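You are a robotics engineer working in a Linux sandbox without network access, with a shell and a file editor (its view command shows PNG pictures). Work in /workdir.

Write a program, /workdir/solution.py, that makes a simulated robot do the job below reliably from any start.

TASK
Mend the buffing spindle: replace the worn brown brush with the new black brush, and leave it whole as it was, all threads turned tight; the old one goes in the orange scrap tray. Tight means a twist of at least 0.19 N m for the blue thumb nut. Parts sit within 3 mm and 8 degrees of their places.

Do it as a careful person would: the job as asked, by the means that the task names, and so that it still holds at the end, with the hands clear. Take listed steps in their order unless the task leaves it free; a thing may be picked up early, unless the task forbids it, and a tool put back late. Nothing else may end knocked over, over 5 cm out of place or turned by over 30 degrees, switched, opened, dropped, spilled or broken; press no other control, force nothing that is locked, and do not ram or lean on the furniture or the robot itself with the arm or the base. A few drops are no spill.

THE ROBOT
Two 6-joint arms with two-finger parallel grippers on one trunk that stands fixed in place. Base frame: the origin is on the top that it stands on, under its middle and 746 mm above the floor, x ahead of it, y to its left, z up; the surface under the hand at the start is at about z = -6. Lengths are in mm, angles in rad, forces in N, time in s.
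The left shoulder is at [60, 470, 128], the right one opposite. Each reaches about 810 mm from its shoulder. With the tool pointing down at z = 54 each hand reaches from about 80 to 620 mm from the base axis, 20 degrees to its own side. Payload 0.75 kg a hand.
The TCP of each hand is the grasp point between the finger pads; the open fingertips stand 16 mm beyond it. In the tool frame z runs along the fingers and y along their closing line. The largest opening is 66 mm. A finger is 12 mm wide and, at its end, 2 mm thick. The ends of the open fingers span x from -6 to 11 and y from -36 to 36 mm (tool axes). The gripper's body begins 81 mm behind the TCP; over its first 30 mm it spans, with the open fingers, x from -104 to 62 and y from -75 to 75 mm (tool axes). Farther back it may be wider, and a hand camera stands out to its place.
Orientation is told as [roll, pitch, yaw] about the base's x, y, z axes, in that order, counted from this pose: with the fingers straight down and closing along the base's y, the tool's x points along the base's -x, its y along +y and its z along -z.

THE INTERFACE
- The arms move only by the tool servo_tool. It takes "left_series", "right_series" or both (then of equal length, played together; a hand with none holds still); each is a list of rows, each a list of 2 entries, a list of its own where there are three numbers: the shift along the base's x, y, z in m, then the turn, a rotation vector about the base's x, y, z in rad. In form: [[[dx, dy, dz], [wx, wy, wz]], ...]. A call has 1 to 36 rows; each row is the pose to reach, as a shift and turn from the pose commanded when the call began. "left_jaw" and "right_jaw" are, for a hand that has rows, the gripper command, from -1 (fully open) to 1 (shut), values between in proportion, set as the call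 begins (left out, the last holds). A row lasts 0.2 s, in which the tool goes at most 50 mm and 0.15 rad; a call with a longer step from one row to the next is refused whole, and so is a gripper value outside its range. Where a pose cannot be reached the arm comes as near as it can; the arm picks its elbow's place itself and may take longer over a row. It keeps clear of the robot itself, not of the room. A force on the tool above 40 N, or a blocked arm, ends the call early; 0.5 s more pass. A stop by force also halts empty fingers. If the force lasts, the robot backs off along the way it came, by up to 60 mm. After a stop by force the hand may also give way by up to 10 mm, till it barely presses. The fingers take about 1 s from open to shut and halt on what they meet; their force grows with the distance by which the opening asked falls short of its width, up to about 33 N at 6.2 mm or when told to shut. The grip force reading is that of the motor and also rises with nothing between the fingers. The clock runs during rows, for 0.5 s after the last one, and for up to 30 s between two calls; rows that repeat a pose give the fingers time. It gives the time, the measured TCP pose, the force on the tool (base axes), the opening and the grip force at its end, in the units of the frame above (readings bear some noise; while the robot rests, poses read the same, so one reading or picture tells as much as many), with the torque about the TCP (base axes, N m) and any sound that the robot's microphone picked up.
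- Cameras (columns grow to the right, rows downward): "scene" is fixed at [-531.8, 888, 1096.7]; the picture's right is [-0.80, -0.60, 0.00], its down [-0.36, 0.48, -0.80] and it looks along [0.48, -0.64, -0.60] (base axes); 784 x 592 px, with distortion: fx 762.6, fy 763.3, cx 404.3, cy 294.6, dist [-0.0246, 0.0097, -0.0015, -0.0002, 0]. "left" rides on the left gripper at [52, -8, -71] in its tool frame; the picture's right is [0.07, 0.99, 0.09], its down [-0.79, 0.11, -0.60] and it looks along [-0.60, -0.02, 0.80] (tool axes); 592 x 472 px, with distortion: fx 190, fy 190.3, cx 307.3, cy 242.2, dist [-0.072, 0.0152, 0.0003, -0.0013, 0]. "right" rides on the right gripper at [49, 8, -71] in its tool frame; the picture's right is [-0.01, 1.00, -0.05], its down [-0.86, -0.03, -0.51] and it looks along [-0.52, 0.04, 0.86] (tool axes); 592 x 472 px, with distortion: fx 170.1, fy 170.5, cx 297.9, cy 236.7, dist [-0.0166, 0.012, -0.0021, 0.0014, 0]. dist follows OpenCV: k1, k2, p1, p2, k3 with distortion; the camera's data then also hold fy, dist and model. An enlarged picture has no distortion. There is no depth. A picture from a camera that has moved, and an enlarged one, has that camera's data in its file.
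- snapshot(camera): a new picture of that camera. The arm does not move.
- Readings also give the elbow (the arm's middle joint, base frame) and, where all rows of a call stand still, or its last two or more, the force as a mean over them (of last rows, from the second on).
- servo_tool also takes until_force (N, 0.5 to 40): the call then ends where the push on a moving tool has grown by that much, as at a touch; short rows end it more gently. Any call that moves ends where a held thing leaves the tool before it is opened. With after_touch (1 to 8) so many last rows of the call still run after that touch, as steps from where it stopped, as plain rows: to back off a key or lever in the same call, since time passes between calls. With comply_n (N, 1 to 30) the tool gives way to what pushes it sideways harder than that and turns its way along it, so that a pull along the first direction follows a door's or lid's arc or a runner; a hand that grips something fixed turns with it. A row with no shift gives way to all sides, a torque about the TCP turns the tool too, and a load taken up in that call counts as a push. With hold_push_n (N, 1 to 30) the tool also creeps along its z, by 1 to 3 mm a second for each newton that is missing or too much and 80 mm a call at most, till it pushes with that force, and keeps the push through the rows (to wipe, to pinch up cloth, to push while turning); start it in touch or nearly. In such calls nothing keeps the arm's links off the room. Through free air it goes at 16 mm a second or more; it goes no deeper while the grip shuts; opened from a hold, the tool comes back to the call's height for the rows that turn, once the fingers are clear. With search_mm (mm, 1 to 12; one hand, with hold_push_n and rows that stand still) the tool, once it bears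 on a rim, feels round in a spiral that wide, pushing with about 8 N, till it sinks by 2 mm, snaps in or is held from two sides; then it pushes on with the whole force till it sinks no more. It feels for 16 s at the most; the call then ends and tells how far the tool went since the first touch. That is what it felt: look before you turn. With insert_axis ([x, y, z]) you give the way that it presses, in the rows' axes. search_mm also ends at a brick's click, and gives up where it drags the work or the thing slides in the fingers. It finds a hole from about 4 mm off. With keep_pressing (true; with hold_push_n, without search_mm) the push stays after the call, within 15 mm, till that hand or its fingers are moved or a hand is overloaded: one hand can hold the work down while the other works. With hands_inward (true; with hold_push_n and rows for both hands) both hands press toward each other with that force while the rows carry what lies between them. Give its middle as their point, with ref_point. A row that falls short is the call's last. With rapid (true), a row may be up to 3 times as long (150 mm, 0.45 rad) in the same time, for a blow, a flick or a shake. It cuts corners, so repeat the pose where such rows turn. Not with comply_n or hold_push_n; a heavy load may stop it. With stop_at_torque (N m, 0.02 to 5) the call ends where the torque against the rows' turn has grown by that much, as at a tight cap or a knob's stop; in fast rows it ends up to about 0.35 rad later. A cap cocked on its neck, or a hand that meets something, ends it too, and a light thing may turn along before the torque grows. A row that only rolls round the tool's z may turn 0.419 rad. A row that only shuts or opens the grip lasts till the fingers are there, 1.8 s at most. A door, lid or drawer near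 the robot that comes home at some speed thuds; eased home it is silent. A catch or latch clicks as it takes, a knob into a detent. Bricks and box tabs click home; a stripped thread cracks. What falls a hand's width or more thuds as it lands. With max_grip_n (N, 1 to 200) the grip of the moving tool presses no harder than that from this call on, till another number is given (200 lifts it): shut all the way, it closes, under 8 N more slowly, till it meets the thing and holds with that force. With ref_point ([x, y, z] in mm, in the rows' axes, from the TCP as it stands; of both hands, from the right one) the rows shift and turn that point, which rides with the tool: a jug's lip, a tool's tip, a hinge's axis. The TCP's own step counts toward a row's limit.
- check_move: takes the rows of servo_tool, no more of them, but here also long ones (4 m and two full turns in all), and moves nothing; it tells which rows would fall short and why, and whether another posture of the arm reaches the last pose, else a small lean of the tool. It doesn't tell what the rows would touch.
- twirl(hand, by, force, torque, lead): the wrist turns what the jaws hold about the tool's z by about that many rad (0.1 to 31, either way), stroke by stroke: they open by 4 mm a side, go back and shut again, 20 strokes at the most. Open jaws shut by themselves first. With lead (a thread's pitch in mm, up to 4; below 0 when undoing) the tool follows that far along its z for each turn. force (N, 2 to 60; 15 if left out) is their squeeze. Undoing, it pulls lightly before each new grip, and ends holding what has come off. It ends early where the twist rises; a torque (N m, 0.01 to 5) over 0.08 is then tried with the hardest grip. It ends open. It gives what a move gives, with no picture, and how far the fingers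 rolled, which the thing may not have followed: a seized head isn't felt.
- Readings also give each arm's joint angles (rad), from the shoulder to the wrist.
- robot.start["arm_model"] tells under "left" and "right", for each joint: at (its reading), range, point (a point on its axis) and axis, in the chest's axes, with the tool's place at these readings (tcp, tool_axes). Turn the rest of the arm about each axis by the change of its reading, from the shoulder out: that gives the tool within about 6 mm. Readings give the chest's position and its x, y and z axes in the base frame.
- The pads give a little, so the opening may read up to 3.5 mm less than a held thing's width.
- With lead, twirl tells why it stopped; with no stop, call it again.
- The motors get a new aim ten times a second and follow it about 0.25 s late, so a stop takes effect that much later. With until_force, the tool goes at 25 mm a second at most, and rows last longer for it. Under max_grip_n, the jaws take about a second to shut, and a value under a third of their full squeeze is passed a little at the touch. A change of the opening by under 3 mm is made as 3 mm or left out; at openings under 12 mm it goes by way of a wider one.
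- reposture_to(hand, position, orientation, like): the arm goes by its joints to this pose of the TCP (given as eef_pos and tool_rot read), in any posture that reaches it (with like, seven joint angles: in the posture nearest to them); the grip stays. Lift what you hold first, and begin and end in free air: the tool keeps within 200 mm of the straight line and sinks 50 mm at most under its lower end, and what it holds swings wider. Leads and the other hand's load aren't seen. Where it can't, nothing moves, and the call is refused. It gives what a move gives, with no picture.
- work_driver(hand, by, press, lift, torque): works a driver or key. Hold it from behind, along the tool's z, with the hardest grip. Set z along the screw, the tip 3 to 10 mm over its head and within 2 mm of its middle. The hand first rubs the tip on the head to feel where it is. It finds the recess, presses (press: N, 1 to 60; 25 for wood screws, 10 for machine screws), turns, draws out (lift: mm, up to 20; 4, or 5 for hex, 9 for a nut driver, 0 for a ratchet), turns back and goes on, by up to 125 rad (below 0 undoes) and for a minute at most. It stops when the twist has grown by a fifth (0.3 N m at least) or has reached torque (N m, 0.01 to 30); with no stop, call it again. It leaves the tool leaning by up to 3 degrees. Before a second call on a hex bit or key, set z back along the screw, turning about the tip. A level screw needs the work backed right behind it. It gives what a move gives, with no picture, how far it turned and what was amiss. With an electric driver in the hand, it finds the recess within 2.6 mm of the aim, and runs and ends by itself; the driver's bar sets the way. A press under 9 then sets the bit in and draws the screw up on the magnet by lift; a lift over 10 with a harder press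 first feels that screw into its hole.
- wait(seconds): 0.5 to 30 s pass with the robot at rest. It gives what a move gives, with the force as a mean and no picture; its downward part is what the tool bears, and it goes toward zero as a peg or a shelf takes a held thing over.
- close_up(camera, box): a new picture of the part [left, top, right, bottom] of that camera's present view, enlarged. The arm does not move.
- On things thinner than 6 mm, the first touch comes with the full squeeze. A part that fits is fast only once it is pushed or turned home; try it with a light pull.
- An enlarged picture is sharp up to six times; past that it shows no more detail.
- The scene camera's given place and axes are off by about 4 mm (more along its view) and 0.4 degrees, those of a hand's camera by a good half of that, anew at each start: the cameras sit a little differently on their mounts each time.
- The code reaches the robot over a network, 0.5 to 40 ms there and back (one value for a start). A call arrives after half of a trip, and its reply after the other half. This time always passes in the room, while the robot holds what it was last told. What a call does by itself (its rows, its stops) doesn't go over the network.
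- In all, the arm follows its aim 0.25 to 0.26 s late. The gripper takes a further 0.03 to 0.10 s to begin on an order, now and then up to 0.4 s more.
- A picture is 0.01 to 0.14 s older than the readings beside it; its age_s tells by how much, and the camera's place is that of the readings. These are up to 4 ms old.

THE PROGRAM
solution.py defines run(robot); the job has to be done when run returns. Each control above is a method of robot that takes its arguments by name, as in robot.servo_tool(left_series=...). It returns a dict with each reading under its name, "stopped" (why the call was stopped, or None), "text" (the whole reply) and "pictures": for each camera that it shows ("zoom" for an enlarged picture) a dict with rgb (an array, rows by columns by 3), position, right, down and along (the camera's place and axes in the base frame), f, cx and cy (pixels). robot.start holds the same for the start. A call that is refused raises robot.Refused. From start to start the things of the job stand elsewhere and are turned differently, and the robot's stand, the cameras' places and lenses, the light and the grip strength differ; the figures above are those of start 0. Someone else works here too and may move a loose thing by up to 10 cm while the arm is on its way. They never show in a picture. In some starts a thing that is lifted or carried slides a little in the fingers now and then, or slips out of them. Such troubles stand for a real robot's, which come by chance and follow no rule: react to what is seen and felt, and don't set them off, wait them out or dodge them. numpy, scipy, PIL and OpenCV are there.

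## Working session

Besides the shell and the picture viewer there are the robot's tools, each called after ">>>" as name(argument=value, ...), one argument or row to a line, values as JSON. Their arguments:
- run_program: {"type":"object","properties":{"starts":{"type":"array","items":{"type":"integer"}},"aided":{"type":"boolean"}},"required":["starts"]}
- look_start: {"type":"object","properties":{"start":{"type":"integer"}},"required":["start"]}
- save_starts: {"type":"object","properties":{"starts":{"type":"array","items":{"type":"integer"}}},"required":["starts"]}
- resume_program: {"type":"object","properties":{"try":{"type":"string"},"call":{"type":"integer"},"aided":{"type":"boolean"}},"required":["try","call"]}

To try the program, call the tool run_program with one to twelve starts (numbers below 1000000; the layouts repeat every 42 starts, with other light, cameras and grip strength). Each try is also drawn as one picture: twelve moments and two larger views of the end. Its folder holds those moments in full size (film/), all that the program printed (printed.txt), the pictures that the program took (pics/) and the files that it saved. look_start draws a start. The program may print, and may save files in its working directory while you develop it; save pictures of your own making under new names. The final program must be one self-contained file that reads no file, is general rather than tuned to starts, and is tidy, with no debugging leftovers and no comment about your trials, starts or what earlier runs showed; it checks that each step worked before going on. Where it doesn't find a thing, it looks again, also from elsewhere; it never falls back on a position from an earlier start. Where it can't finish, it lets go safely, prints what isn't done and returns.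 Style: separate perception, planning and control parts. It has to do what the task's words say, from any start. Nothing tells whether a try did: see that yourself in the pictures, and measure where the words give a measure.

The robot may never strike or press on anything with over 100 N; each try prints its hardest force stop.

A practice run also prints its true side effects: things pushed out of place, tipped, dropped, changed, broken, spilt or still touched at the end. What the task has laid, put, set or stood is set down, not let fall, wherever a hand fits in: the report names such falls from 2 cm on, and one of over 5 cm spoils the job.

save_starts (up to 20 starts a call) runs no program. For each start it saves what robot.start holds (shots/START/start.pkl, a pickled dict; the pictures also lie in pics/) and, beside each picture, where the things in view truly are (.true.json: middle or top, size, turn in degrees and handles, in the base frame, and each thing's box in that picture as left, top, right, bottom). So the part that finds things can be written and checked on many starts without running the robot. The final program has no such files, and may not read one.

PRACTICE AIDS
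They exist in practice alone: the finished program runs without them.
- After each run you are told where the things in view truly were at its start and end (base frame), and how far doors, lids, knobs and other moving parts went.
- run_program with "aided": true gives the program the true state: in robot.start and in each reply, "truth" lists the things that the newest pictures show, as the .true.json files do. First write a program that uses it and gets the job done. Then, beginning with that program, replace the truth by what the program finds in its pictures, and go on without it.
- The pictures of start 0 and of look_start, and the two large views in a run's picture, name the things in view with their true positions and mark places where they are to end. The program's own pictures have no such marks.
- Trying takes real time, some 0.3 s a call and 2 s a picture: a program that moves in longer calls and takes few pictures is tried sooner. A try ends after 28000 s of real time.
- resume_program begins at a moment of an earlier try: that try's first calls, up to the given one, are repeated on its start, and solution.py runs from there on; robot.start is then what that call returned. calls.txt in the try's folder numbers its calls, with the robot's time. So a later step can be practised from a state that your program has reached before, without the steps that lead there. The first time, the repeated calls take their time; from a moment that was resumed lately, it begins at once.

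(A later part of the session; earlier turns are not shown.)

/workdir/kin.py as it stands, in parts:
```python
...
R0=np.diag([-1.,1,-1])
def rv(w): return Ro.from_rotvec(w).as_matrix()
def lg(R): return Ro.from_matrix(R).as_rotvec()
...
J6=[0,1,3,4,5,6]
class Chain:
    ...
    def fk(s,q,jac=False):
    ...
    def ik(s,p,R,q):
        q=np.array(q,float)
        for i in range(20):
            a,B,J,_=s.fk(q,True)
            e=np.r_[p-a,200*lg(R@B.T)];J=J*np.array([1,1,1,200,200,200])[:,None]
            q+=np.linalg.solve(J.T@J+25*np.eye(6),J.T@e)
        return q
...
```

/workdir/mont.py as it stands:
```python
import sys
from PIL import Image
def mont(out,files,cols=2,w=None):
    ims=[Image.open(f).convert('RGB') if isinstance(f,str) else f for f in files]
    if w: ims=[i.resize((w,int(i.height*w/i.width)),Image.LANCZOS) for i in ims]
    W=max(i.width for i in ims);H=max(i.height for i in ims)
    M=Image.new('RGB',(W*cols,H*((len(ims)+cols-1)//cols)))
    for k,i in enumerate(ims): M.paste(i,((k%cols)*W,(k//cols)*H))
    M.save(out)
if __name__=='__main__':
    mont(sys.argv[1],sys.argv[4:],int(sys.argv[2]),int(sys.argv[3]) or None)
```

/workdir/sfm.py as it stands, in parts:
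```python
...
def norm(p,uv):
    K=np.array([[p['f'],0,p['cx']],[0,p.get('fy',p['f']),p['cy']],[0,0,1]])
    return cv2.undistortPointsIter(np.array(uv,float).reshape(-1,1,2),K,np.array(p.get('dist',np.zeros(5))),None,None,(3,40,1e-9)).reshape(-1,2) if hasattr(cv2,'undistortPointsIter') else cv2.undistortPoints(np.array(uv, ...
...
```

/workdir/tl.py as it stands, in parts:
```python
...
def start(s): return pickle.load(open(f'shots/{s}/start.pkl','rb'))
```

>>> run_program(
  starts=[8,21,5],
  aided=true,
)

```text
start 8: the program ran to its end; ended at 94 s after 49 calls; force stops 0; side effects: none; picture: runs/008_start8/film.png
truly, at the start (base frame, mm): buffing spindle middle [206.0, 41.0, 66.0], turned -144.0 degrees; cotton buffing wheel middle [206.0, 41.0, 38.0], turned -144.0 degrees; new black brush middle [386.0, 269.0, 26.0], turned 23.0 degrees; clamp flange middle [206.0, 41.0, 112.0], turned -144.0 degrees; blue thumb nut middle [206.0, 41.0, 128.0], turned -144.0 degrees; worn brown brush middle [206.0, 41.0, 85.0], turned -144.0 degrees; scrap top [310.0, -179.0, 0.0], turned -92.0 degrees; brush board middle [354.0, 242.0, 7.0], turned -110.0 degrees; orange scrap tray middle [310.0, -179.0, 12.0], turned -92.0 degrees; leaflet middle [569.0, -36.0, 129.0], turned -97.0 degrees; red plug middle [197.0, -444.0, 2.0], turned 28.0 degrees; red lead middle [286.0, -481.0, -1.0]
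truly, at the end (base frame, mm): buffing spindle middle [206.0, 41.0, 66.0], turned -144.0 degrees; cotton buffing wheel middle [206.0, 41.0, 38.0], turned -144.0 degrees; new black brush middle [386.0, 269.0, 26.0], turned 23.0 degrees; clamp flange middle [206.0, 41.0, 112.0], turned -144.0 degrees; blue thumb nut middle [206.0, 41.0, 128.0], turned -144.0 degrees; worn brown brush middle [206.0, 41.0, 85.0], turned -144.0 degrees; scrap top [310.0, -179.0, 0.0], turned -92.0 degrees; brush board middle [354.0, 242.0, 7.0], turned -110.0 degrees; orange scrap tray middle [310.0, -179.0, 12.0], turned -92.0 degrees; red plug middle [197.0, -444.0, 2.0], turned 28.0 degrees; red lead middle [286.0, -481.0, -1.0]; leaflet middle [569.0, -36.0, 129.0], turned -97.0 degrees; red plug middle [224.0, -561.0, 2.0], turned 131.0 degrees
64.5 q-qc [-1.3 -0.   6.4 -1.8 -4.  -3.4] tau [-0.3  0.5  0.2 -0.1  0.  -0. ] dp [ 0.5  0.8 -1.9] 
away 65.6 q-qc [ -3.6 -12.2  -0.4  -6.3  -6.6  -0.3] tau [-0.1 -0.9 -1.1 -0.1 -0.3  0. ] dp [2.4 1.2 4.6] 
dither(0.02, 10, 2) 70.7 q-qc [-2.2  0.8  2.3  2.8 -3.5  1. ] tau [ 0.1 -0.  -0.7  0.1 -0.4 -0. ] dp [ 0.5 -0.1 -1. ] 
away 71.8 q-qc [-0.2 18.   2.4  6.8  5.6 -2.4] tau [-0.2  1.5  0.9  0.   0.  -0. ] dp [-0.4 -1.6 -8.3] 
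dither(0.02, 10, 2) 76.9 q-qc [-2.9  0.5  4.7  3.6 -5.  -4.7] tau [-0.1 -0.1 -1.3 -0.  -0.8  0. ] dp [ 0.5  0.1 -1.6] 
away 78.1 q-qc [ -5.4 -13.4  -0.1  -3.8  -7.5  -0.9] tau [-0.4 -0.8 -1.2 -0.3 -0.5 -0. ] dp [2.6 1.3 5. ] 
dither(0.015, 16, 2) 85.6 q-qc [-1.9  4.5  3.4  0.6 -3.7  0.1] tau [-0.1  0.  -1.  -0.  -0.7 -0. ] dp [ 0.9 -0.1 -2.8] 
away 86.7 q-qc [ 1.5 11.3 15.   5.1 -1.5 -0.7] tau [-0.2  1.5  0.8 -0.  -0.  -0. ] dp [-1.6 -0.7 -9.4] 
dither(0.015, 16, 2) 94.2 q-qc [-0.8  1.7  3.4  0.4 -2.3  4.3] tau [ 0.2  0.  -1.2  0.1 -0.8 -0. ] dp [ 0.2  0.1 -1.7]

start 21: the program ran to its end; ended at 96 s after 49 calls; force stops 0; side effects: none; picture: runs/008_start21/film.png
truly, at the start (base frame, mm): buffing spindle middle [256.0, -16.0, 63.0], turned -128.0 degrees; cotton buffing wheel middle [256.0, -16.0, 35.0], turned -128.0 degrees; new black brush middle [301.0, 215.0, 23.0], turned -112.0 degrees; clamp flange middle [256.0, -16.0, 109.0], turned -128.0 degrees; blue thumb nut middle [256.0, -16.0, 124.0], turned 0.0 degrees; worn brown brush middle [256.0, -16.0, 81.0], turned -128.0 degrees; scrap top [361.0, -247.0, -2.0], turned -92.0 degrees; orange scrap tray middle [361.0, -247.0, 9.0], turned -92.0 degrees; brush board middle [353.0, 239.0, 4.0], turned -70.0 degrees; red lead middle [352.0, -454.0, -4.0]; leaflet middle [605.0, -47.0, 126.0], turned -89.0 degrees; red plug middle [245.0, -516.0, 0.0], turned 131.0 degrees; red plug middle [363.0, -543.0, 0.0], turned 174.0 degrees
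truly, at the end (base frame, mm): buffing spindle middle [256.0, -16.0, 63.0], turned -128.0 degrees; cotton buffing wheel middle [256.0, -16.0, 35.0], turned -128.0 degrees; steel spacer middle [256.0, -16.0, 55.0], turned -128.0 degrees; new black brush middle [301.0, 215.0, 23.0], turned -112.0 degrees; clamp flange middle [256.0, -16.0, 109.0], turned -128.0 degrees; blue thumb nut middle [256.0, -16.0, 124.0], turned 0.0 degrees; worn brown brush middle [256.0, -16.0, 81.0], turned -128.0 degrees; scrap top [361.0, -247.0, -2.0], turned -92.0 degrees; brush board middle [353.0, 239.0, 4.0], turned -70.0 degrees; red lead middle [352.0, -454.0, -4.0]; red plug middle [245.0, -516.0, 0.0], turned 131.0 degrees; orange scrap tray middle [361.0, -247.0, 9.0], turned -92.0 degrees; red plug middle [363.0, -543.0, 0.0], turned 174.0 degrees; leaflet middle [605.0, -47.0, 126.0], turned -89.0 degrees
65.7 q-qc [-3.3 -0.8 -0.6  5.6  5.6  1.2] tau [ 0.2  0.4 -0.6  0.1 -0.5 -0. ] dp [-0.5  1.   0.5] 
away 66.8 q-qc [ -4.4 -20.1  -1.4  -2.6  -1.7  -6.4] tau [ 0.  -1.1 -1.1 -0.  -0.2  0. ] dp [1.2 2.2 8.1] 
dither(0.02, 10, 2) 71.9 q-qc [-2.8  1.4 -4.6  4.   6.2 -2.5] tau [-0.   0.3  0.6 -0.   0.2 -0. ] dp [0.1 0.4 0.8] 
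away 73.1 q-qc [-1.4 15.   2.7 12.   7.1 -6.3] tau [ 0.1  1.7  0.9  0.2 -0.1  0. ] dp [-1.3 -1.4 -7.2] 
dither(0.02, 10, 2) 78.2 q-qc [-3.2  0.2 -4.6  4.   7.4 -1.9] tau [-0.   0.1 -1.4 -0.  -0.9  0. ] dp [-0.   0.8  1.3] 
away 79.4 q-qc [ -1.5 -19.9  -1.6  -1.7  -0.6   0.6] tau [-0.2 -0.5 -0.4 -0.2 -0.2 -0. ] dp [-0.   1.6  8.1] 
dither(0.015, 16, 2) 86.9 q-qc [-1.5  3.1 -5.5  1.6  8.6 -1.4] tau [ 0.3  0.  -0.6  0.1 -0.4  0. ] dp [-0.   0.5  0.4] 
away 88.1 q-qc [-4.8 13.1  3.1 11.8  8.6 -4.7] tau [ 0.1  1.9  1.1  0.1 -0.  -0. ] dp [-0.6  0.  -6.6] 
dither(0.015, 16, 2) 95.6 q-qc [-2.5  0.2 -2.6  2.8  7.  -4.3] tau [ 0.1  0.6  1.  -0.   0.5  0. ] dp [-0.2  1.   0.7]

start 5: the program ran to its end; ended at 94 s after 49 calls; force stops 0; side effects: none; picture: runs/008_start5/film.png
truly, at the start (base frame, mm): buffing spindle middle [406.0, 50.0, 62.0], turned -126.0 degrees; cotton buffing wheel middle [406.0, 50.0, 35.0], turned -126.0 degrees; steel spacer middle [406.0, 50.0, 54.0], turned -126.0 degrees; new black brush middle [366.0, 222.0, 23.0], turned -176.0 degrees; clamp flange middle [406.0, 50.0, 108.0], turned -126.0 degrees; blue thumb nut middle [406.0, 50.0, 123.0], turned -126.0 degrees; worn brown brush middle [406.0, 50.0, 81.0], turned -126.0 degrees; scrap top [284.0, -180.0, -3.0], turned -89.0 degrees; orange scrap tray middle [284.0, -180.0, 8.0], turned -89.0 degrees; brush board middle [356.0, 260.0, 4.0], turned -102.0 degrees; leaflet middle [607.0, 8.0, 126.0], turned -96.0 degrees; red lead middle [308.0, -497.0, -4.0]; red plug middle [221.0, -486.0, -1.0], turned -73.0 degrees
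truly, at the end (base frame, mm): buffing spindle middle [406.0, 50.0, 62.0], turned -126.0 degrees; cotton buffing wheel middle [406.0, 50.0, 35.0], turned -126.0 degrees; steel spacer middle [406.0, 50.0, 54.0], turned -126.0 degrees; new black brush middle [366.0, 222.0, 23.0], turned -176.0 degrees; clamp flange middle [406.0, 50.0, 108.0], turned -126.0 degrees; blue thumb nut middle [406.0, 50.0, 123.0], turned -126.0 degrees; worn brown brush middle [406.0, 50.0, 81.0], turned -126.0 degrees; scrap top [284.0, -180.0, -3.0], turned -89.0 degrees; orange scrap tray middle [284.0, -180.0, 8.0], turned -89.0 degrees; brush board middle [356.0, 260.0, 4.0], turned -102.0 degrees; red plug middle [221.0, -486.0, -1.0], turned -73.0 degrees; red lead middle [308.0, -497.0, -4.0]; red plug middle [213.0, -532.0, -1.0], turned -78.0 degrees; leaflet middle [607.0, 8.0, 126.0], turned -96.0 degrees
 -9. ] 
dither(0.02, 6, 2) 64.2 q-qc [-1.7  8.5 -0.3 -3.   0.8  0.1] tau [0.1 0.6 1.  0.  0.3 0. ] dp [ 1.5  0.1 -3.3] 
away 65.3 q-qc [-1.6 -4.8 -7.2 -4.  -0.3 -4.4] tau [-0.2 -0.3 -0.3 -0.2 -0.2 -0. ] dp [ 1.8 -0.1  3.8] 
dither(0.02, 10, 2) 70.4 q-qc [-2.   2.2  2.4 -0.6  1.2 -4.1] tau [ 0.   0.5  1.   0.   0.3 -0. ] dp [ 0.5  0.9 -1.6] 
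away 71.5 q-qc [ 1.2 15.4 10.2  1.3  3.4  5.8] tau [0.2 1.6 1.1 0.2 0.1 0. ] dp [-0.7 -0.4 -9.6] 
dither(0.02, 10, 2) 76.6 q-qc [-1.   4.   2.3 -4.2 -0.7  0.7] tau [-0.4  0.2 -0.4 -0.3 -0.3 -0. ] dp [ 1.1  0.6 -2.3] 
away 77.7 q-qc [-4.9 -7.2 -6.4 -5.8  0.2 -5.7] tau [-0.2 -1.  -0.7 -0.2 -0.1  0. ] dp [2.9 1.2 4.5] 
dither(0.015, 16, 2) 85.2 q-qc [ 0.2  1.8  0.2 -1.2 -0.5 -1.9] tau [ 0.3 -0.1  0.3  0.1  0.1  0. ] dp [ 0.3 -0.1 -0.8] 
away 86.3 q-qc [ 2.3 16.4  9.7  0.1  1.5  1.8] tau [0.4 1.  0.7 0.3 0.1 0. ] dp [-0.5 -1.  -9.8] 
dither(0.015, 16, 2) 93.8 q-qc [ 0.9  4.4  5.5 -1.4  0.3  2.8] tau [-0.3  0.8  0.7 -0.   0.2  0. ] dp [-0.4  0.4 -3.4]
```

```bash
cd /workdir; grep -v away runs/008_start8/printed.txt | cut -c1-170; for s in 21 5; do grep -E 'slow|dither' runs/008_start$s/printed.txt | cut -c1-170; done
```

```text
move 5.1 q-qc [-4.5 -6.3 -1.9  1.2  6.7 -7.4] tau [ 0.3 -0.2  0.5  0.1  0.7 -0. ] dp [0.2 2.3 3.1] 
wait 6.1 q-qc [-4.5 -6.3 -1.9  1.2  6.7 -7.4] tau [-0.1  0.   0.8 -0.1  0.8 -0. ] dp [0.2 2.3 3.1] 
wait 7.1 q-qc [-4.5 -6.3 -1.9  1.2  6.7 -7.4] tau [-0.  -0.4  0.5  0.   0.7 -0. ] dp [0.2 2.3 3.1] 
wait 8.1 q-qc [-4.5 -6.3 -1.9  1.2  6.7 -7.4] tau [ 0.2 -0.1  0.8  0.1  0.8 -0.1] dp [0.2 2.3 3.1] 
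slow 10.6 q-qc [ -4.5 -13.9   2.3  -2.9  -8.9   0. ] tau [ 0.1 -0.8 -0.6 -0.  -0.1  0. ] dp [2.  1.2 4.5] 
wait 13.2 q-qc [ -4.4 -14.4   3.3  -2.9  -9.4   0.1] tau [-0.  -0.6 -0.7 -0.1 -0.3 -0. ] dp [1.9 1.3 4.4] 
slow 15.7 q-qc [ 0.1 14.3  7.6  3.3  1.8  1.5] tau [ 0.   0.5 -0.4  0.1 -0.5 -0. ] dp [-0.3 -0.8 -8.3] 
wait 18.2 q-qc [ 0.8 13.9  8.2  1.   1.2  2.1] tau [ 0.4  1.4  0.4  0.3 -0.4 -0. ] dp [-0.2 -0.7 -8.3] 
slow 20.7 q-qc [-1.5 -9.6 -4.4 -5.  -3.2  1.9] tau [-0.3 -0.8 -0.6 -0.2 -0.1  0. ] dp [1.7 0.3 4.8] 
wait 23.2 q-qc [-1.5 -9.6 -4.4 -5.  -3.2  1.9] tau [-0.2 -1.  -0.9 -0.2 -0.2 -0. ] dp [1.7 0.3 4.8] 
slow 25.7 q-qc [ 3.6 14.9  9.2 -0.2  3.5  5. ] tau [ 0.3  1.7  0.8  0.3 -0.2  0. ] dp [-1.2 -0.9 -9.1] 
wait 28.2 q-qc [ 3.4 15.2  8.9 -0.2  3.6  4.8] tau [-0.   1.3  0.5  0.1 -0.2  0. ] dp [-1.1 -0.9 -9.1] 
step 29.0 q-qc [ 2.  13.1  6.3 -2.  -2.7  3.2] tau [ 0.1  1.  -0.5  0.1 -0.8  0. ] dp [ 0.5 -1.3 -7.3] 
step 29.7 q-qc [-0.3 10.7  3.9 -3.4 -4.6  0.9] tau [ 0.2  0.  -2.2  0.1 -1.6  0. ] dp [ 1.7 -0.9 -5.5] 
step 30.4 q-qc [-2.1  8.1  1.6 -0.6 -7.  -0.6] tau [ 0.1 -0.1 -1.8 -0.1 -1.4 -0. ] dp [ 2.1 -1.1 -3.7] 
step 31.1 q-qc [-2.6  5.7  0.4 -2.1 -3.8 -0.9] tau [-0.   0.1 -1.5 -0.  -1.2  0. ] dp [ 2.1 -0.2 -2.4] 
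step 31.9 q-qc [ 1.   3.9 -2.1 -4.6 -5.2  2.7] tau [ 0.1 -0.3 -1.3  0.  -1.  -0. ] dp [ 1.6 -1.2 -0.8] 
step 32.6 q-qc [-1.7  1.2 -2.9  0.3 -3.5  0.8] tau [ 0.1 -0.3 -0.6 -0.1 -0.4  0. ] dp [ 1.3 -0.6  0.5] 
step 33.3 q-qc [-2.8 -0.1 -0.7 -2.8 -6.   1.8] tau [-0.2 -0.3 -1.7 -0.2 -1.1 -0. ] dp [2.1 0.1 0.4] 
step 34.0 q-qc [-1.  -3.6 -0.9 -3.6 -7.   3.8] tau [ 0.  -0.6 -1.3  0.  -0.8 -0. ] dp [ 1.5 -0.1  1.9] 
step 34.7 q-qc [-2.8 -5.  -2.9  0.9 -1.2 -3.2] tau [-0.2 -1.  -1.1 -0.1 -0.2 -0. ] dp [0.8 0.5 2.9] 
step 35.5 q-qc [-1.9 -5.9 -3.1 -1.9 -2.3  1.8] tau [-0.1 -1.2 -1.1 -0.  -0.1  0. ] dp [1.  0.5 3.4] 
step 36.2 q-qc [-1.9 -4.5 -3.9 -3.8 -1.1  2.1] tau [ 0.2 -0.3  0.4  0.1  0.4 -0. ] dp [1.4 0.7 3.1] 
step 36.9 q-qc [-1.1 -6.  -2.8 -1.5 -0.8  1.5] tau [-0.7 -0.6  0.1 -0.4  0.3  0. ] dp [0.5 0.6 3.3] 
step 37.6 q-qc [-3.7 -7.4 -5.3 -1.9 -1.7 -1. ] tau [-0.2 -1.2 -1.3 -0.2 -0.3 -0. ] dp [1.7 0.9 4.7] 
step 38.4 q-qc [-4.4 -8.9 -2.2  1.  -4.2 -1. ] tau [ 0.  -0.4  0.1 -0.1  0.2 -0. ] dp [1.3 0.9 4.3] 
step 39.1 q-qc [ 0.1 -7.8 -2.7 -2.6 -4.1  3.5] tau [-0.1 -1.2 -1.2 -0.  -0.3 -0. ] dp [0.6 0.  4. ] 
step 39.8 q-qc [-1.1 -9.2 -3.8 -2.6 -3.7  1.6] tau [ 0.3 -0.8 -0.9  0.2 -0.4 -0. ] dp [0.9 0.4 4.9] 
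dither(0.02, 6, 1) 43.2 q-qc [-0.7  7.9  0.8 -1.  -0.7  3.2] tau [ 0.1  0.1 -1.1  0.1 -1.  -0. ] dp [ 0.9 -0.4 -3.4] 
dither(0.02, 6, 1) 46.7 q-qc [ 2.3 -0.6  4.4 -1.2 -2.3  5.3] tau [-0.2 -0.  -0.8 -0.1 -0.4 -0. ] dp [-0.8 -0.1 -1.1] 
dither(0.02, 10, 1) 50.9 q-qc [-1.9 10.1  2.5  1.4 -2.8  2.2] tau [-0.2 -0.4 -2.6 -0.  -1.6 -0. ] dp [ 1.1 -0.7 -4.8] 
dither(0.02, 10, 1) 55.2 q-qc [-1.4  2.8  1.5  1.2 -6.   2.7] tau [-0.6 -0.3 -0.8 -0.3 -0.6  0. ] dp [ 1.  -0.8 -1.6] 
dither(0.02, 6, 2) 59.8 q-qc [ 0.4  2.5  4.3 -1.4 -1.6  5.3] tau [ 0.5  0.4  0.7  0.2  0.4 -0. ] dp [ 0.   0.2 -2.3] 
dither(0.02, 6, 2) 64.5 q-qc [-1.3 -0.   6.4 -1.8 -4.  -3.4] tau [-0.3  0.5  0.2 -0.1  0.  -0. ] dp [ 0.5  0.8 -1.9] 
dither(0.02, 10, 2) 70.7 q-qc [-2.2  0.8  2.3  2.8 -3.5  1. ] tau [ 0.1 -0.  -0.7  0.1 -0.4 -0. ] dp [ 0.5 -0.1 -1. ] 
dither(0.02, 10, 2) 76.9 q-qc [-2.9  0.5  4.7  3.6 -5.  -4.7] tau [-0.1 -0.1 -1.3 -0.  -0.8  0. ] dp [ 0.5  0.1 -1.6] 
dither(0.015, 16, 2) 85.6 q-qc [-1.9  4.5  3.4  0.6 -3.7  0.1] tau [-0.1  0.  -1.  -0.  -0.7 -0. ] dp [ 0.9 -0.1 -2.8] 
dither(0.015, 16, 2) 94.2 q-qc [-0.8  1.7  3.4  0.4 -2.3  4.3] tau [ 0.2  0.  -1.2  0.1 -0.8 -0. ] dp [ 0.2  0.1 -1.7] 
                                                                                                                                                                          
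slow 10.8 q-qc [ -2.5 -14.4  -0.4   2.8   1.9  -0.8] tau [-0.2 -0.2  0.8 -0.2  0.5 -0. ] dp [-0.5  1.5  5.7] 
slow 15.8 q-qc [ 1.3  9.   2.7  8.2  6.4 -4.3] tau [ 0.2  1.2 -0.2  0.2 -0.7  0. ] dp [-2.  -1.1 -4.7] 
slow 20.9 q-qc [ -3.6 -17.5  -5.6  -1.8   1.   -0.5] tau [-0.  -1.2 -0.9 -0.1 -0.1  0. ] dp [1.1 1.5 8.3] 
slow 26.0 q-qc [ 1.5 10.8  0.4  4.2 11.6 -2.4] tau [ 0.4  1.  -0.   0.3 -0.4  0. ] dp [-1.7 -0.3 -4.8] 
dither(0.02, 6, 1) 44.0 q-qc [-2.1  6.2 -1.9  1.6  1.9 -4. ] tau [ 0.3 -0.  -1.8  0.1 -1.5 -0.1] dp [ 0.8 -0.2 -1.9] 
dither(0.02, 6, 1) 47.5 q-qc [-0.2 -5.8  0.7  1.2  3.5 -0.1] tau [-0.3  0.  -0.3 -0.2 -0.1  0. ] dp [-1.   1.1  2.1] 
dither(0.02, 10, 1) 51.8 q-qc [ 0.3 -0.   1.4  1.   5.6  2.4] tau [ 0.   0.4  0.5 -0.1  0.1  0. ] dp [-1.1  0.9 -0.4] 
dither(0.02, 10, 1) 56.3 q-qc [-3.6 -4.1 -4.8  2.4  5.8 -5.4] tau [-0.2  0.1 -0.3 -0.1 -0.3  0. ] dp [0.3 1.2 3.1] 
dither(0.02, 6, 2) 61.0 q-qc [-4.6 -0.3 -0.9  3.2  3.6 -4.3] tau [-0.3  0.3 -0.4 -0.1 -0.4  0. ] dp [0.6 1.2 0.4] 
dither(0.02, 6, 2) 65.7 q-qc [-3.3 -0.8 -0.6  5.6  5.6  1.2] tau [ 0.2  0.4 -0.6  0.1 -0.5 -0. ] dp [-0.5  1.   0.5] 
dither(0.02, 10, 2) 71.9 q-qc [-2.8  1.4 -4.6  4.   6.2 -2.5] tau [-0.   0.3  0.6 -0.   0.2 -0. ] dp [0.1 0.4 0.8] 
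dither(0.02, 10, 2) 78.2 q-qc [-3.2  0.2 -4.6  4.   7.4 -1.9] tau [-0.   0.1 -1.4 -0.  -0.9  0. ] dp [-0.   0.8  1.3] 
dither(0.015, 16, 2) 86.9 q-qc [-1.5  3.1 -5.5  1.6  8.6 -1.4] tau [ 0.3  0.  -0.6  0.1 -0.4  0. ] dp [-0.   0.5  0.4] 
dither(0.015, 16, 2) 95.6 q-qc [-2.5  0.2 -2.6  2.8  7.  -4.3] tau [ 0.1  0.6  1.  -0.   0.5  0. ] dp [-0.2  1.   0.7] 
slow 10.6 q-qc [-0.9 -9.  -0.2 -3.3 -3.4  2.2] tau [-0.2 -0.6 -0.2 -0.2  0.  -0. ] dp [0.8 0.6 3.4] 
slow 15.6 q-qc [ 2.6 17.8  5.4  0.8  5.   2.1] tau [ 0.1  1.8  1.1  0.2 -0.  -0. ] dp [-0.6 -1.3 -9.1] 
slow 20.6 q-qc [ 1.2 -8.1 -2.3 -7.  -4.3 -1.7] tau [-0.1 -0.8 -0.9 -0.1 -0.3  0. ] dp [1.1 0.  3.6] 
slow 25.6 q-qc [ 2.6 15.   8.7  4.9  2.6  2.4] tau [ 0.1  1.5  0.8  0.2 -0.1  0. ] dp [-1.5 -1.5 -9. ] 
dither(0.02, 6, 1) 43.1 q-qc [ 1.5  5.1  2.8 -1.4  2.2  3.4] tau [-0.   0.6  0.8  0.1  0.4 -0. ] dp [-0.5  0.1 -2.9] 
dither(0.02, 6, 1) 46.5 q-qc [-1.1 -0.6  5.1 -0.8 -5.1 -3.1] tau [ 0.1 -0.5 -1.1  0.1 -0.4 -0. ] dp [ 0.5  0.3 -1.3] 
dither(0.02, 10, 1) 50.7 q-qc [-0.7 -0.3  2.1 -1.4  3.4  0.2] tau [-0.2 -0.1  0.1 -0.1  0.1 -0. ] dp [-0.2  1.2 -0.5] 
dither(0.02, 10, 1) 54.9 q-qc [ 1.6 -2.7  9.6 -1.8 -4.5  2.5] tau [ 0.2  0.4  0.1  0.1  0.  -0. ] dp [-0.9  0.7 -1.8] 
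dither(0.02, 6, 2) 59.5 q-qc [-4.   3.9 -0.2 -1.4  1.5 -4.1] tau [-0.2 -0.  -0.9 -0.1 -0.7  0. ] dp [ 1.6  1.  -1.5] 
dither(0.02, 6, 2) 64.2 q-qc [-1.7  8.5 -0.3 -3.   0.8  0.1] tau [0.1 0.6 1.  0.  0.3 0. ] dp [ 1.5  0.1 -3.3] 
dither(0.02, 10, 2) 70.4 q-qc [-2.   2.2  2.4 -0.6  1.2 -4.1] tau [ 0.   0.5  1.   0.   0.3 -0. ] dp [ 0.5  0.9 -1.6] 
dither(0.02, 10, 2) 76.6 q-qc [-1.   4.   2.3 -4.2 -0.7  0.7] tau [-0.4  0.2 -0.4 -0.3 -0.3 -0. ] dp [ 1.1  0.6 -2.3] 
dither(0.015, 16, 2) 85.2 q-qc [ 0.2  1.8  0.2 -1.2 -0.5 -1.9] tau [ 0.3 -0.1  0.3  0.1  0.1  0. ] dp [ 0.3 -0.1 -0.8] 
dither(0.015, 16, 2) 93.8 q-qc [ 0.9  4.4  5.5 -1.4  0.3  2.8] tau [-0.3  0.8  0.7 -0.   0.2  0. ] dp [-0.4  0.4 -3.4] 
```

```bash
cd /workdir; cat > ctl.py <<'E'
from kin import *
from PIL import Image
np.set_printoptions(precision=2,suppress=True,linewidth=200)
LAG=np.array([2,10,3,2.5,2.5,2])*1e-3
class Arm:
    def __init__(s,rig,h,off):
        s.rig=rig;s.h=h;s.ch=Chain(rig.robot.start,h);s.off=np.array(off);s.lag=np.zeros(6)
    def read(s,r):
        h=s.h;s.q=s.ch.ik(*pose(r,h),np.array(r[h+'_joint angles'])[J6]);s.F=np.array(r[h+'_wrist_force']);s.M=np.array(r[h+'_moment']);s.w=r[h+'_width'];s.g=r[h+'_grasp_force']
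    def pose(s): return s.ch.fk(s.q+s.off)
    def show(s,tag,r=None):
        p,R=s.pose();print(tag,s.rig.last['clock'],p,'tilt',np.degrees(R[:2,2]),'q6 %.2f'%s.q[5],'F',s.F,'M',s.M,'w',s.w,s.g,(r or {}).get('stopped') or '',extra(r) if r else '')
    def follow(s,qs,hold=0,**k):
        lag=s.lag.copy();prev=s.q;p0,R0_=s.ch.fk(s.q+lag);rows=[]
        for q in qs:
            lag=np.clip(lag+(q-prev)*LAG/0.0008,-LAG,LAG);prev=q
            p,R=s.ch.fk(q+lag);rows.append([list((p-p0)/1000),list(lg(R@R0_.T))])
        rows+=[rows[-1]]*hold
        r=s.rig.call('servo_tool',**{s.h+'_series':rows},**k)
        s.lag=np.clip(qs[-1]+lag-s.q,-LAG,LAG);return r
    def line(s,p,R,step=25,**k):
        p0,R0_=s.pose();w=lg(R@R0_.T);n=int(min(34,max(1,np.ceil(np.linalg.norm(p-p0)/step),np.ceil(np.linalg.norm(w)/0.11))));q=s.q+s.off;qs=[]
        for t in np.arange(1,n+1)/n:
            q=s.ch.ik(p0+(p-p0)*t,rv(w*t)@R0_,q);qs.append(q-s.off)
        return s.follow(qs,**k)
    def goto(s,p,R,tol=0.6,step=25,**k):
        p=np.array(p,float)
        for i in range(8):
            r=s.line(p,R,step,**k);e=s.pose()[0]-p
            if np.linalg.norm(e)<tol or r['stopped']: break
        print('  goto',i+1,e,r['stopped'] or '');return r
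    def jaw(s,w,**k):
        return s.rig.call('servo_tool',**{s.h+'_series':[[[0,0,0],[0,0,0]]]*3,s.h+'_jaw':1-2*w/66},**k)
def extra(r): return [l for l in r['text'].split('\n') if not l.startswith(('left_','right_','clock','chest','left joints','right joints'))]
class Rig:
    def __init__(s,robot,st,offs):
        class B: pass
        s.robot=B();s.robot.start=st;s.arms={h:Arm(s,h,offs[h]) for h in('left','right')};s.robot=robot;s.take(robot.start);s.n=0
    def take(s,r):
        if 'left_eef_pos' in r:
            s.last=r
            for a in s.arms.values(): a.read(r)
        return r
    def call(s,name,**k): return s.take(getattr(s.robot,name)(**k))
    def truth(s,*names):
        r=s.robot.snapshot(camera='scene')
        for t in r['truth']:
            if any(n in t['name'] for n in names): print('    T',t['name'],t['centre'],t['yaw'],t['tilt'])
    def zoom(s,cam,box,name):
        r=s.robot.close_up(camera=cam,box=box);Image.fromarray(r['pictures']['zoom']['rgb']).save(f'z{s.n:02d}_{name}.png');s.n+=1;return r
def yaw(a): return rv([0,0,a])@R0
E
cat > solution.py <<'E'
import sys; sys.path.insert(0,'/workdir')
from ctl import *
def run(robot):
    rig=Rig(robot,robot.start,dict(left=np.array([-1.73,-0.02,-1.1,7.2,-0.84,-1.08])/100,right=np.array([-1.39,-0.13,0.06,0.71,1.56,-2.97])/100))
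    L=rig.arms['left'];Rr=rig.arms['right']
    p=robot.start['pictures']['scene']
    def sz(name,c=(206,41,130),r=90):
        c=np.array(c)-p['position'];z=c@p['along'];u=p['cx']+p['f']*(c@p['right'])/z;v=p['cy']+p['f']*(c@p['down'])/z;r=r*p['f']/z
        o=rig.zoom('scene',[int(u-r),int(v-r),int(u+r),int(v+r)],name)
        for t in o['truth']:
            if any(n in t['name'] for n in ('nut','spindle','flange','worn')): print('    T',t['name'],t['centre'],t['yaw'],t['tilt'])
    Rr.goto([200,-300,300],yaw(0),10)
    sp=np.array([206,41,136.])
    L.goto(sp+[0,0,50],yaw(-0.6));L.jaw(50);rig.zoom('left',[200,130,400,290],'above')
    L.goto(sp+[0,0,5],yaw(-0.6),step=8);L.show('at');rig.zoom('left',[200,130,400,290],'at');sz('at')
    for i in range(4):
        r=rig.call('twirl',hand='left',by=-12,force=20,lead=-1.25);L.show('twirl',r);sz('tw')
        if L.w<36: break
    rig.zoom('left',[200,130,400,290],'end')
    print(' '*1500)
E
```

```text
(no output)
```

>>> run_program(
  starts=[8],
  aided=true,
)

```text
start 8: the program ran to its end; ended at 306 s after 30 calls; force stops 0; side effects: the hand isn't clear of bs nut; picture: runs/009_start8/film.png
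truly, at the start (base frame, mm): buffing spindle middle [206.0, 41.0, 66.0], turned -144.0 degrees; cotton buffing wheel middle [206.0, 41.0, 38.0], turned -144.0 degrees; new black brush middle [386.0, 269.0, 26.0], turned 23.0 degrees; clamp flange middle [206.0, 41.0, 112.0], turned -144.0 degrees; blue thumb nut middle [206.0, 41.0, 128.0], turned -144.0 degrees; worn brown brush middle [206.0, 41.0, 85.0], turned -144.0 degrees; scrap top [310.0, -179.0, 0.0], turned -92.0 degrees; brush board middle [354.0, 242.0, 7.0], turned -110.0 degrees; orange scrap tray middle [310.0, -179.0, 12.0], turned -92.0 degrees; leaflet middle [569.0, -36.0, 129.0], turned -97.0 degrees; red plug middle [197.0, -444.0, 2.0], turned 28.0 degrees; red lead middle [286.0, -481.0, -1.0]
truly, at the end (base frame, mm): buffing spindle middle [204.0, 42.0, 66.0], turned -145.0 degrees; cotton buffing wheel middle [204.0, 42.0, 38.0], turned -145.0 degrees; new black brush middle [386.0, 269.0, 26.0], turned 23.0 degrees; clamp flange middle [204.0, 42.0, 112.0], turned -145.0 degrees; blue thumb nut middle [204.0, 42.0, 132.0], turned -160.0 degrees; worn brown brush middle [204.0, 42.0, 85.0], turned -145.0 degrees; scrap top [310.0, -179.0, 0.0], turned -92.0 degrees; orange scrap tray middle [310.0, -179.0, 12.0], turned -92.0 degrees; brush board middle [354.0, 242.0, 7.0], turned -110.0 degrees; red plug middle [197.0, -444.0, 2.0], turned 28.0 degrees; red lead middle [286.0, -481.0, -1.0]; leaflet middle [569.0, -36.0, 129.0], turned -97.0 degrees; red plug middle [224.0, -561.0, 2.0], turned 131.0 degrees
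1.5] M [-0.07 -0.09  0.  ] w 65.9 0.1  ['fingers rolled: -6.318', 'strokes: 5']
    T buffing spindle [204.0, 42.0, 66.0] -145.0 0
    T clamp flange [204.0, 42.0, 112.0] -145.0 0
    T blue thumb nut [204.0, 42.0, 130.0] 144.0 0
    T worn brown brush [204.0, 42.0, 85.0] -145.0 0
twirl 235.6 [206.78  38.16 151.26] tilt [-0.85 -0.41] q6 2.54 F [-0.9  2.6 -1.6] M [-0.11 -0.12  0.  ] w 65.9 0.1  ['fingers rolled: -9.425', 'strokes: 4']
    T buffing spindle [204.0, 42.0, 66.0] -145.0 0
    T clamp flange [204.0, 42.0, 112.0] -145.0 0
    T blue thumb nut [204.0, 42.0, 131.0] -38.0 0
    T worn brown brush [204.0, 42.0, 85.0] -145.0 0
twirl 306.1 [206.88  37.48 152.46] tilt [-0.78 -0.49] q6 2.66 F [-1.7  3.7 -0.8] M [-0.11 -0.11 -0.01] w 65.5 0.0  ['fingers rolled: -4.328', 'strokes: 4']
    T buffing spindle [204.0, 42.0, 66.0] -145.0 0
    T clamp flange [204.0, 42.0, 112.0] -145.0 0
    T blue thumb nut [204.0, 42.0, 132.0] -160.0 0
    T worn brown brush [204.0, 42.0, 85.0] -145.0 0
```

```bash
cd /workdir; d=$(ls -d runs/* | tail -1); cut -c1-420 $d/printed.txt; python3 mont.py v/a.png 4 480 $d/z*.png
```

```text
  goto 1 [-0.63 -0.54  6.53] 
  goto 8 [ 0.46  1.31 -0.62] 
  goto 8 [ 0.85 -0.18  0.63] 
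at 17.5 [206.85  40.82 141.63] tilt [0.28 0.06] q6 0.66 F [ 1.3 -3.9  0.1] M [ 0.22 -0.03 -0.03] w 50.0 0.1  
    T buffing spindle [206.0, 41.0, 66.0] -144.0 0
    T clamp flange [206.0, 41.0, 112.0] -144.0 0
    T blue thumb nut [206.0, 41.0, 128.0] -144.0 0
    T worn brown brush [206.0, 41.0, 85.0] -144.0 0
twirl 88.8 [207.13  39.36 147.41] tilt [-0.24 -1.03] q6 2.56 F [-0.7  4.1 -0.3] M [-0.08 -0.12 -0.04] w 65.9 0.2  ['fingers rolled: -5.061', 'strokes: 5']
    T buffing spindle [204.0, 42.0, 66.0] -145.0 0
    T clamp flange [204.0, 42.0, 112.0] -145.0 0
    T blue thumb nut [204.0, 42.0, 128.0] 144.0 0
    T worn brown brush [204.0, 42.0, 85.0] -145.0 0
twirl 172.7 [206.8   37.56 149.95] tilt [-0.72 -0.57] q6 2.58 F [-0.8  3.3 -1.5] M [-0.07 -0.09  0.  ] w 65.9 0.1  ['fingers rolled: -6.318', 'strokes: 5']
    T buffing spindle [204.0, 42.0, 66.0] -145.0 0
    T clamp flange [204.0, 42.0, 112.0] -145.0 0
    T blue thumb nut [204.0, 42.0, 130.0] 144.0 0
    T worn brown brush [204.0, 42.0, 85.0] -145.0 0
twirl 235.6 [206.78  38.16 151.26] tilt [-0.85 -0.41] q6 2.54 F [-0.9  2.6 -1.6] M [-0.11 -0.12  0.  ] w 65.9 0.1  ['fingers rolled: -9.425', 'strokes: 4']
    T buffing spindle [204.0, 42.0, 66.0] -145.0 0
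    T clamp flange [204.0, 42.0, 112.0] -145.0 0
    T blue thumb nut [204.0, 42.0, 131.0] -38.0 0
    T worn brown brush [204.0, 42.0, 85.0] -145.0 0
twirl 306.1 [206.88  37.48 152.46] tilt [-0.78 -0.49] q6 2.66 F [-1.7  3.7 -0.8] M [-0.11 -0.11 -0.01] w 65.5 0.0  ['fingers rolled: -4.328', 'strokes: 4']
    T buffing spindle [204.0, 42.0, 66.0] -145.0 0
    T clamp flange [204.0, 42.0, 112.0] -145.0 0
    T blue thumb nut [204.0, 42.0, 132.0] -160.0 0
    T worn brown brush [204.0, 42.0, 85.0] -145.0 0
                                                                                                                                                                                                                                                                                                                                                                                                                                    
```

View /workdir/v/a.png

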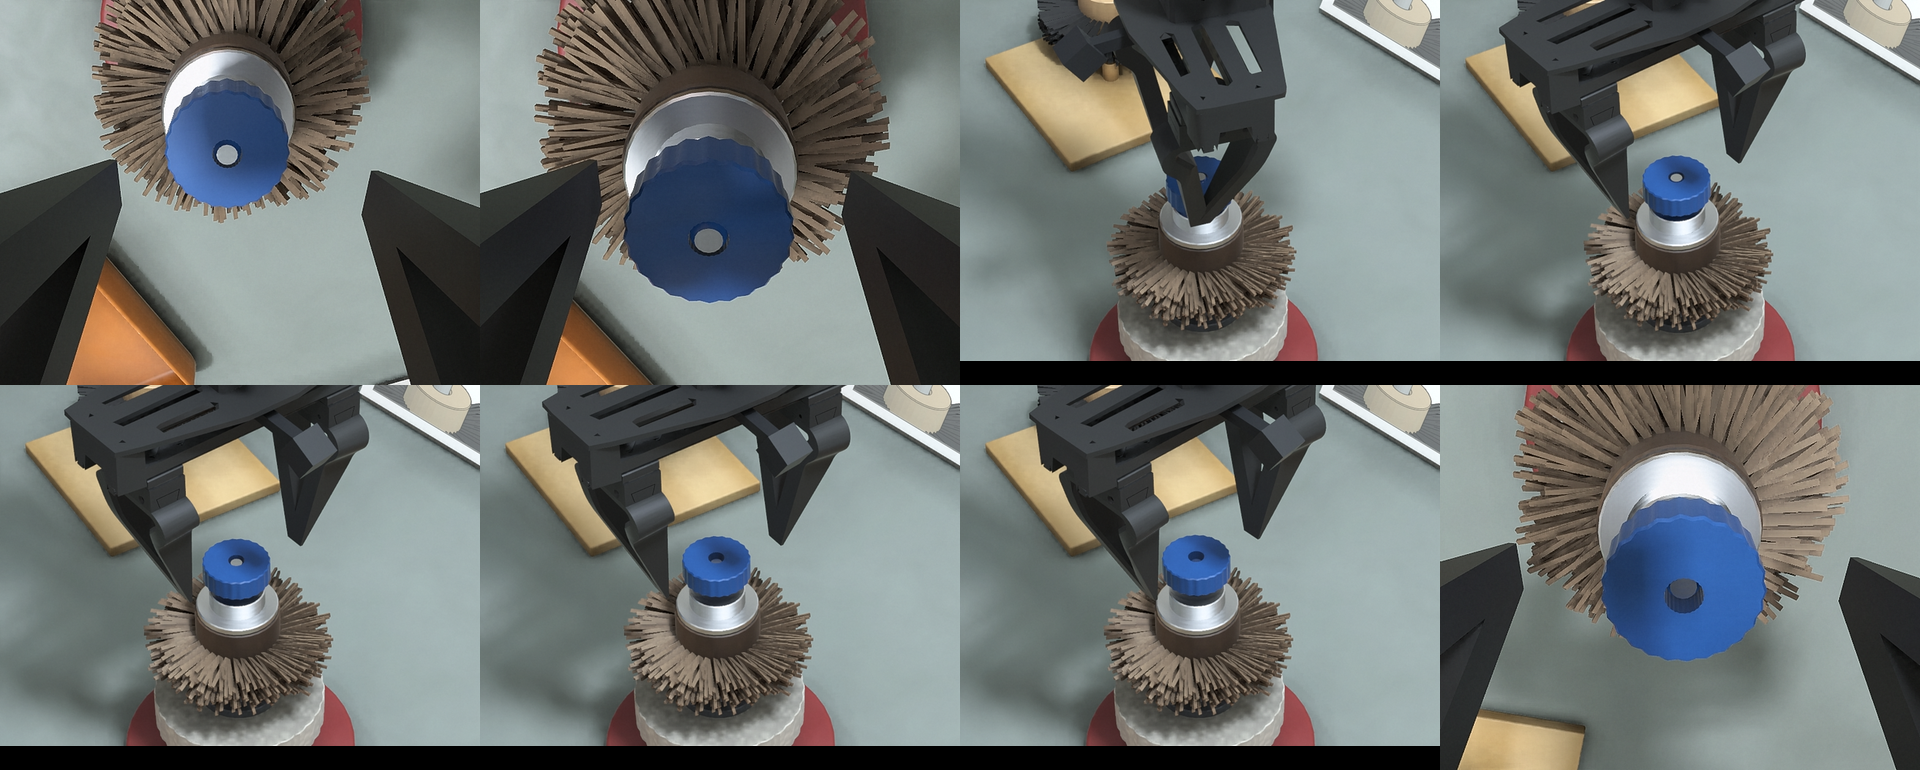

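```bash
cd /workdir; cat runs/009_start8/calls.txt | sed -n 17,24p; cat >> ctl.py <<'E'
def roll(s,q6,step=0.4,rise=0,**k):
    p,R,J,_=s.ch.fk(s.q+s.lag,True);d=q6-s.q[5];n=int(np.ceil(abs(d)/step))
    rows=[[[0,0,rise*(i+1)/n/1000],list(J[3:,5]*d*(i+1)/n)] for i in range(n)]
    return s.rig.call('servo_tool',**{s.h+'_series':rows},**k)
Arm.roll=roll
import pickle
def rig8(robot):
    st=pickle.load(open('/workdir/shots/8/start.pkl','rb'))
    rig=Rig(robot,st,dict(left=np.array([-1.73,-0.02,-1.1,7.2,-0.84,-1.08])/100,right=np.array([-1.39,-0.13,0.06,0.71,1.56,-2.97])/100))
    p=st['pictures']['scene']
    def sz(name,c=(206,41,130),r=90,names=('nut','spindle','flange','worn')):
        c=np.array(c)-p['position'];z=c@p['along'];u=p['cx']+p['f']*(c@p['right'])/z;v=p['cy']+p['f']*(c@p['down'])/z;r=r*p['f']/z
        o=rig.zoom('scene',[int(u-r),int(v-r),int(u+r),int(v+r)],name)
        print('    T',*[(t['name'][-6:],t['centre'],t['yaw'],t['tilt']) for t in o['truth'] if any(n in t['name'] for n in names)])
    return rig,sz
E
cat > solution.py <<'E'
import sys; sys.path.insert(0,'/workdir')
from ctl import *
def run(robot):
    rig,sz=rig8(robot)
    L=rig.arms['left'];Rr=rig.arms['right']
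    sp=np.array([206,41,136.])
    for i in range(14):
        L.jaw(44)
        r=L.roll(-2.8,rapid=True);L.show('back',r)
        if np.linalg.norm(L.pose()[0]-sp-[0,0,5+0.9*i])>1.2: L.goto(sp+[0,0,5+0.9*i],yaw(-2.8-1.26),1)
        r=L.jaw(0);L.show('shut',r)
        r=L.roll(2.8,rise=0.9,rapid=True);L.show('turn',r)
        if i%2: sz('t',names=('nut','spindle'))
    rig.zoom('left',[200,130,400,290],'end')
    print(' '*1500)
E
```

```text
17 16.1 s servo_tool
18 16.8 s servo_tool
19 17.5 s servo_tool
20 17.6 s close_up
21 17.7 s close_up
22 88.8 s twirl
23 88.8 s close_up
24 172.7 s twirl
```

>>> resume_program(
  try="009_start8",
  call=19,
  aided=true,
)

```text
start 8: the program ran to its end; ended at 221 s after 157 calls; force stops 2, the hardest at 40 N; side effects: none; picture: runs/010_start8/film.png
truly, at the start (base frame, mm): buffing spindle middle [206.0, 41.0, 66.0], turned -144.0 degrees; cotton buffing wheel middle [206.0, 41.0, 38.0], turned -144.0 degrees; new black brush middle [386.0, 269.0, 26.0], turned 23.0 degrees; clamp flange middle [206.0, 41.0, 112.0], turned -144.0 degrees; blue thumb nut middle [206.0, 41.0, 128.0], turned -144.0 degrees; worn brown brush middle [206.0, 41.0, 85.0], turned -144.0 degrees; scrap top [310.0, -179.0, 0.0], turned -92.0 degrees; brush board middle [354.0, 242.0, 7.0], turned -110.0 degrees; orange scrap tray middle [310.0, -179.0, 12.0], turned -92.0 degrees; leaflet middle [569.0, -36.0, 129.0], turned -97.0 degrees; red plug middle [197.0, -444.0, 2.0], turned 28.0 degrees; red lead middle [286.0, -481.0, -1.0]
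truly, at the end (base frame, mm): buffing spindle middle [221.0, 66.0, 66.0], turned -29.0 degrees; cotton buffing wheel middle [221.0, 65.0, 38.0], turned -33.0 degrees; new black brush middle [386.0, 269.0, 26.0], turned 23.0 degrees; clamp flange middle [221.0, 66.0, 112.0], turned -57.0 degrees; blue thumb nut middle [221.0, 66.0, 133.0], turned 122.0 degrees; worn brown brush middle [222.0, 66.0, 85.0], turned -54.0 degrees; scrap top [310.0, -179.0, 0.0], turned -92.0 degrees; orange scrap tray middle [310.0, -179.0, 12.0], turned -92.0 degrees; brush board middle [354.0, 242.0, 7.0], turned -110.0 degrees; red plug middle [197.0, -444.0, 2.0], turned 28.0 degrees; red lead middle [286.0, -481.0, -1.0]; red plug middle [224.0, -561.0, 2.0], turned 131.0 degrees; leaflet middle [569.0, -36.0, 129.0], turned -97.0 degrees
] M [0.   0.   0.25] w 44.8 0.9  ['stops so far: 2, the hardest at 40 N']
  goto 8 [ 2.3  -0.31  1.06] 
shut 201.5 [207.59  41.08 155.53] tilt [ 0.27 -0.52] q6 -2.80 F [-4.  -9.5  0.1] M [-0.15  0.21 -0.05] w 30.7 33.2  ['stops so far: 2, the hardest at 40 N']
turn 205.1 [231.89  53.86 155.8 ] tilt [0.07 0.02] q6 2.78 F [ 0.3 -1.7  1.4] M [ 0.34  0.16 -0.03] w 30.0 32.6  ['stops so far: 2, the hardest at 40 N']
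back 209.7 [234.65  50.4  156.22] tilt [1.69 0.29] q6 -2.78 F [  3.8 -10.4   0.8] M [ 0.16  0.   -0.01] w 44.0 0.1  ['stops so far: 2, the hardest at 40 N']
  goto 8 [3.1  0.57 3.42] 
shut 217.6 [217.34  47.01 155.95] tilt [0.58 0.3 ] q6 -2.81 F [10.5 11.6 25.5] M [ 0.28 -0.2  -0.04] w 0.0 25.9  ['stops so far: 2, the hardest at 40 N']
turn 221.1 [167.63  34.44 130.17] tilt [-1.76  4.06] q6 2.81 F [-0.4  3.3  0.8] M [ 0.09 -0.06  0.04] w 0.0 25.6  ['stops so far: 2, the hardest at 40 N']
    T ('pindle', [221.0, 66.0, 66.0], -29.0, 0) ('mb nut', [221.0, 66.0, 133.0], 122.0, 0)
```

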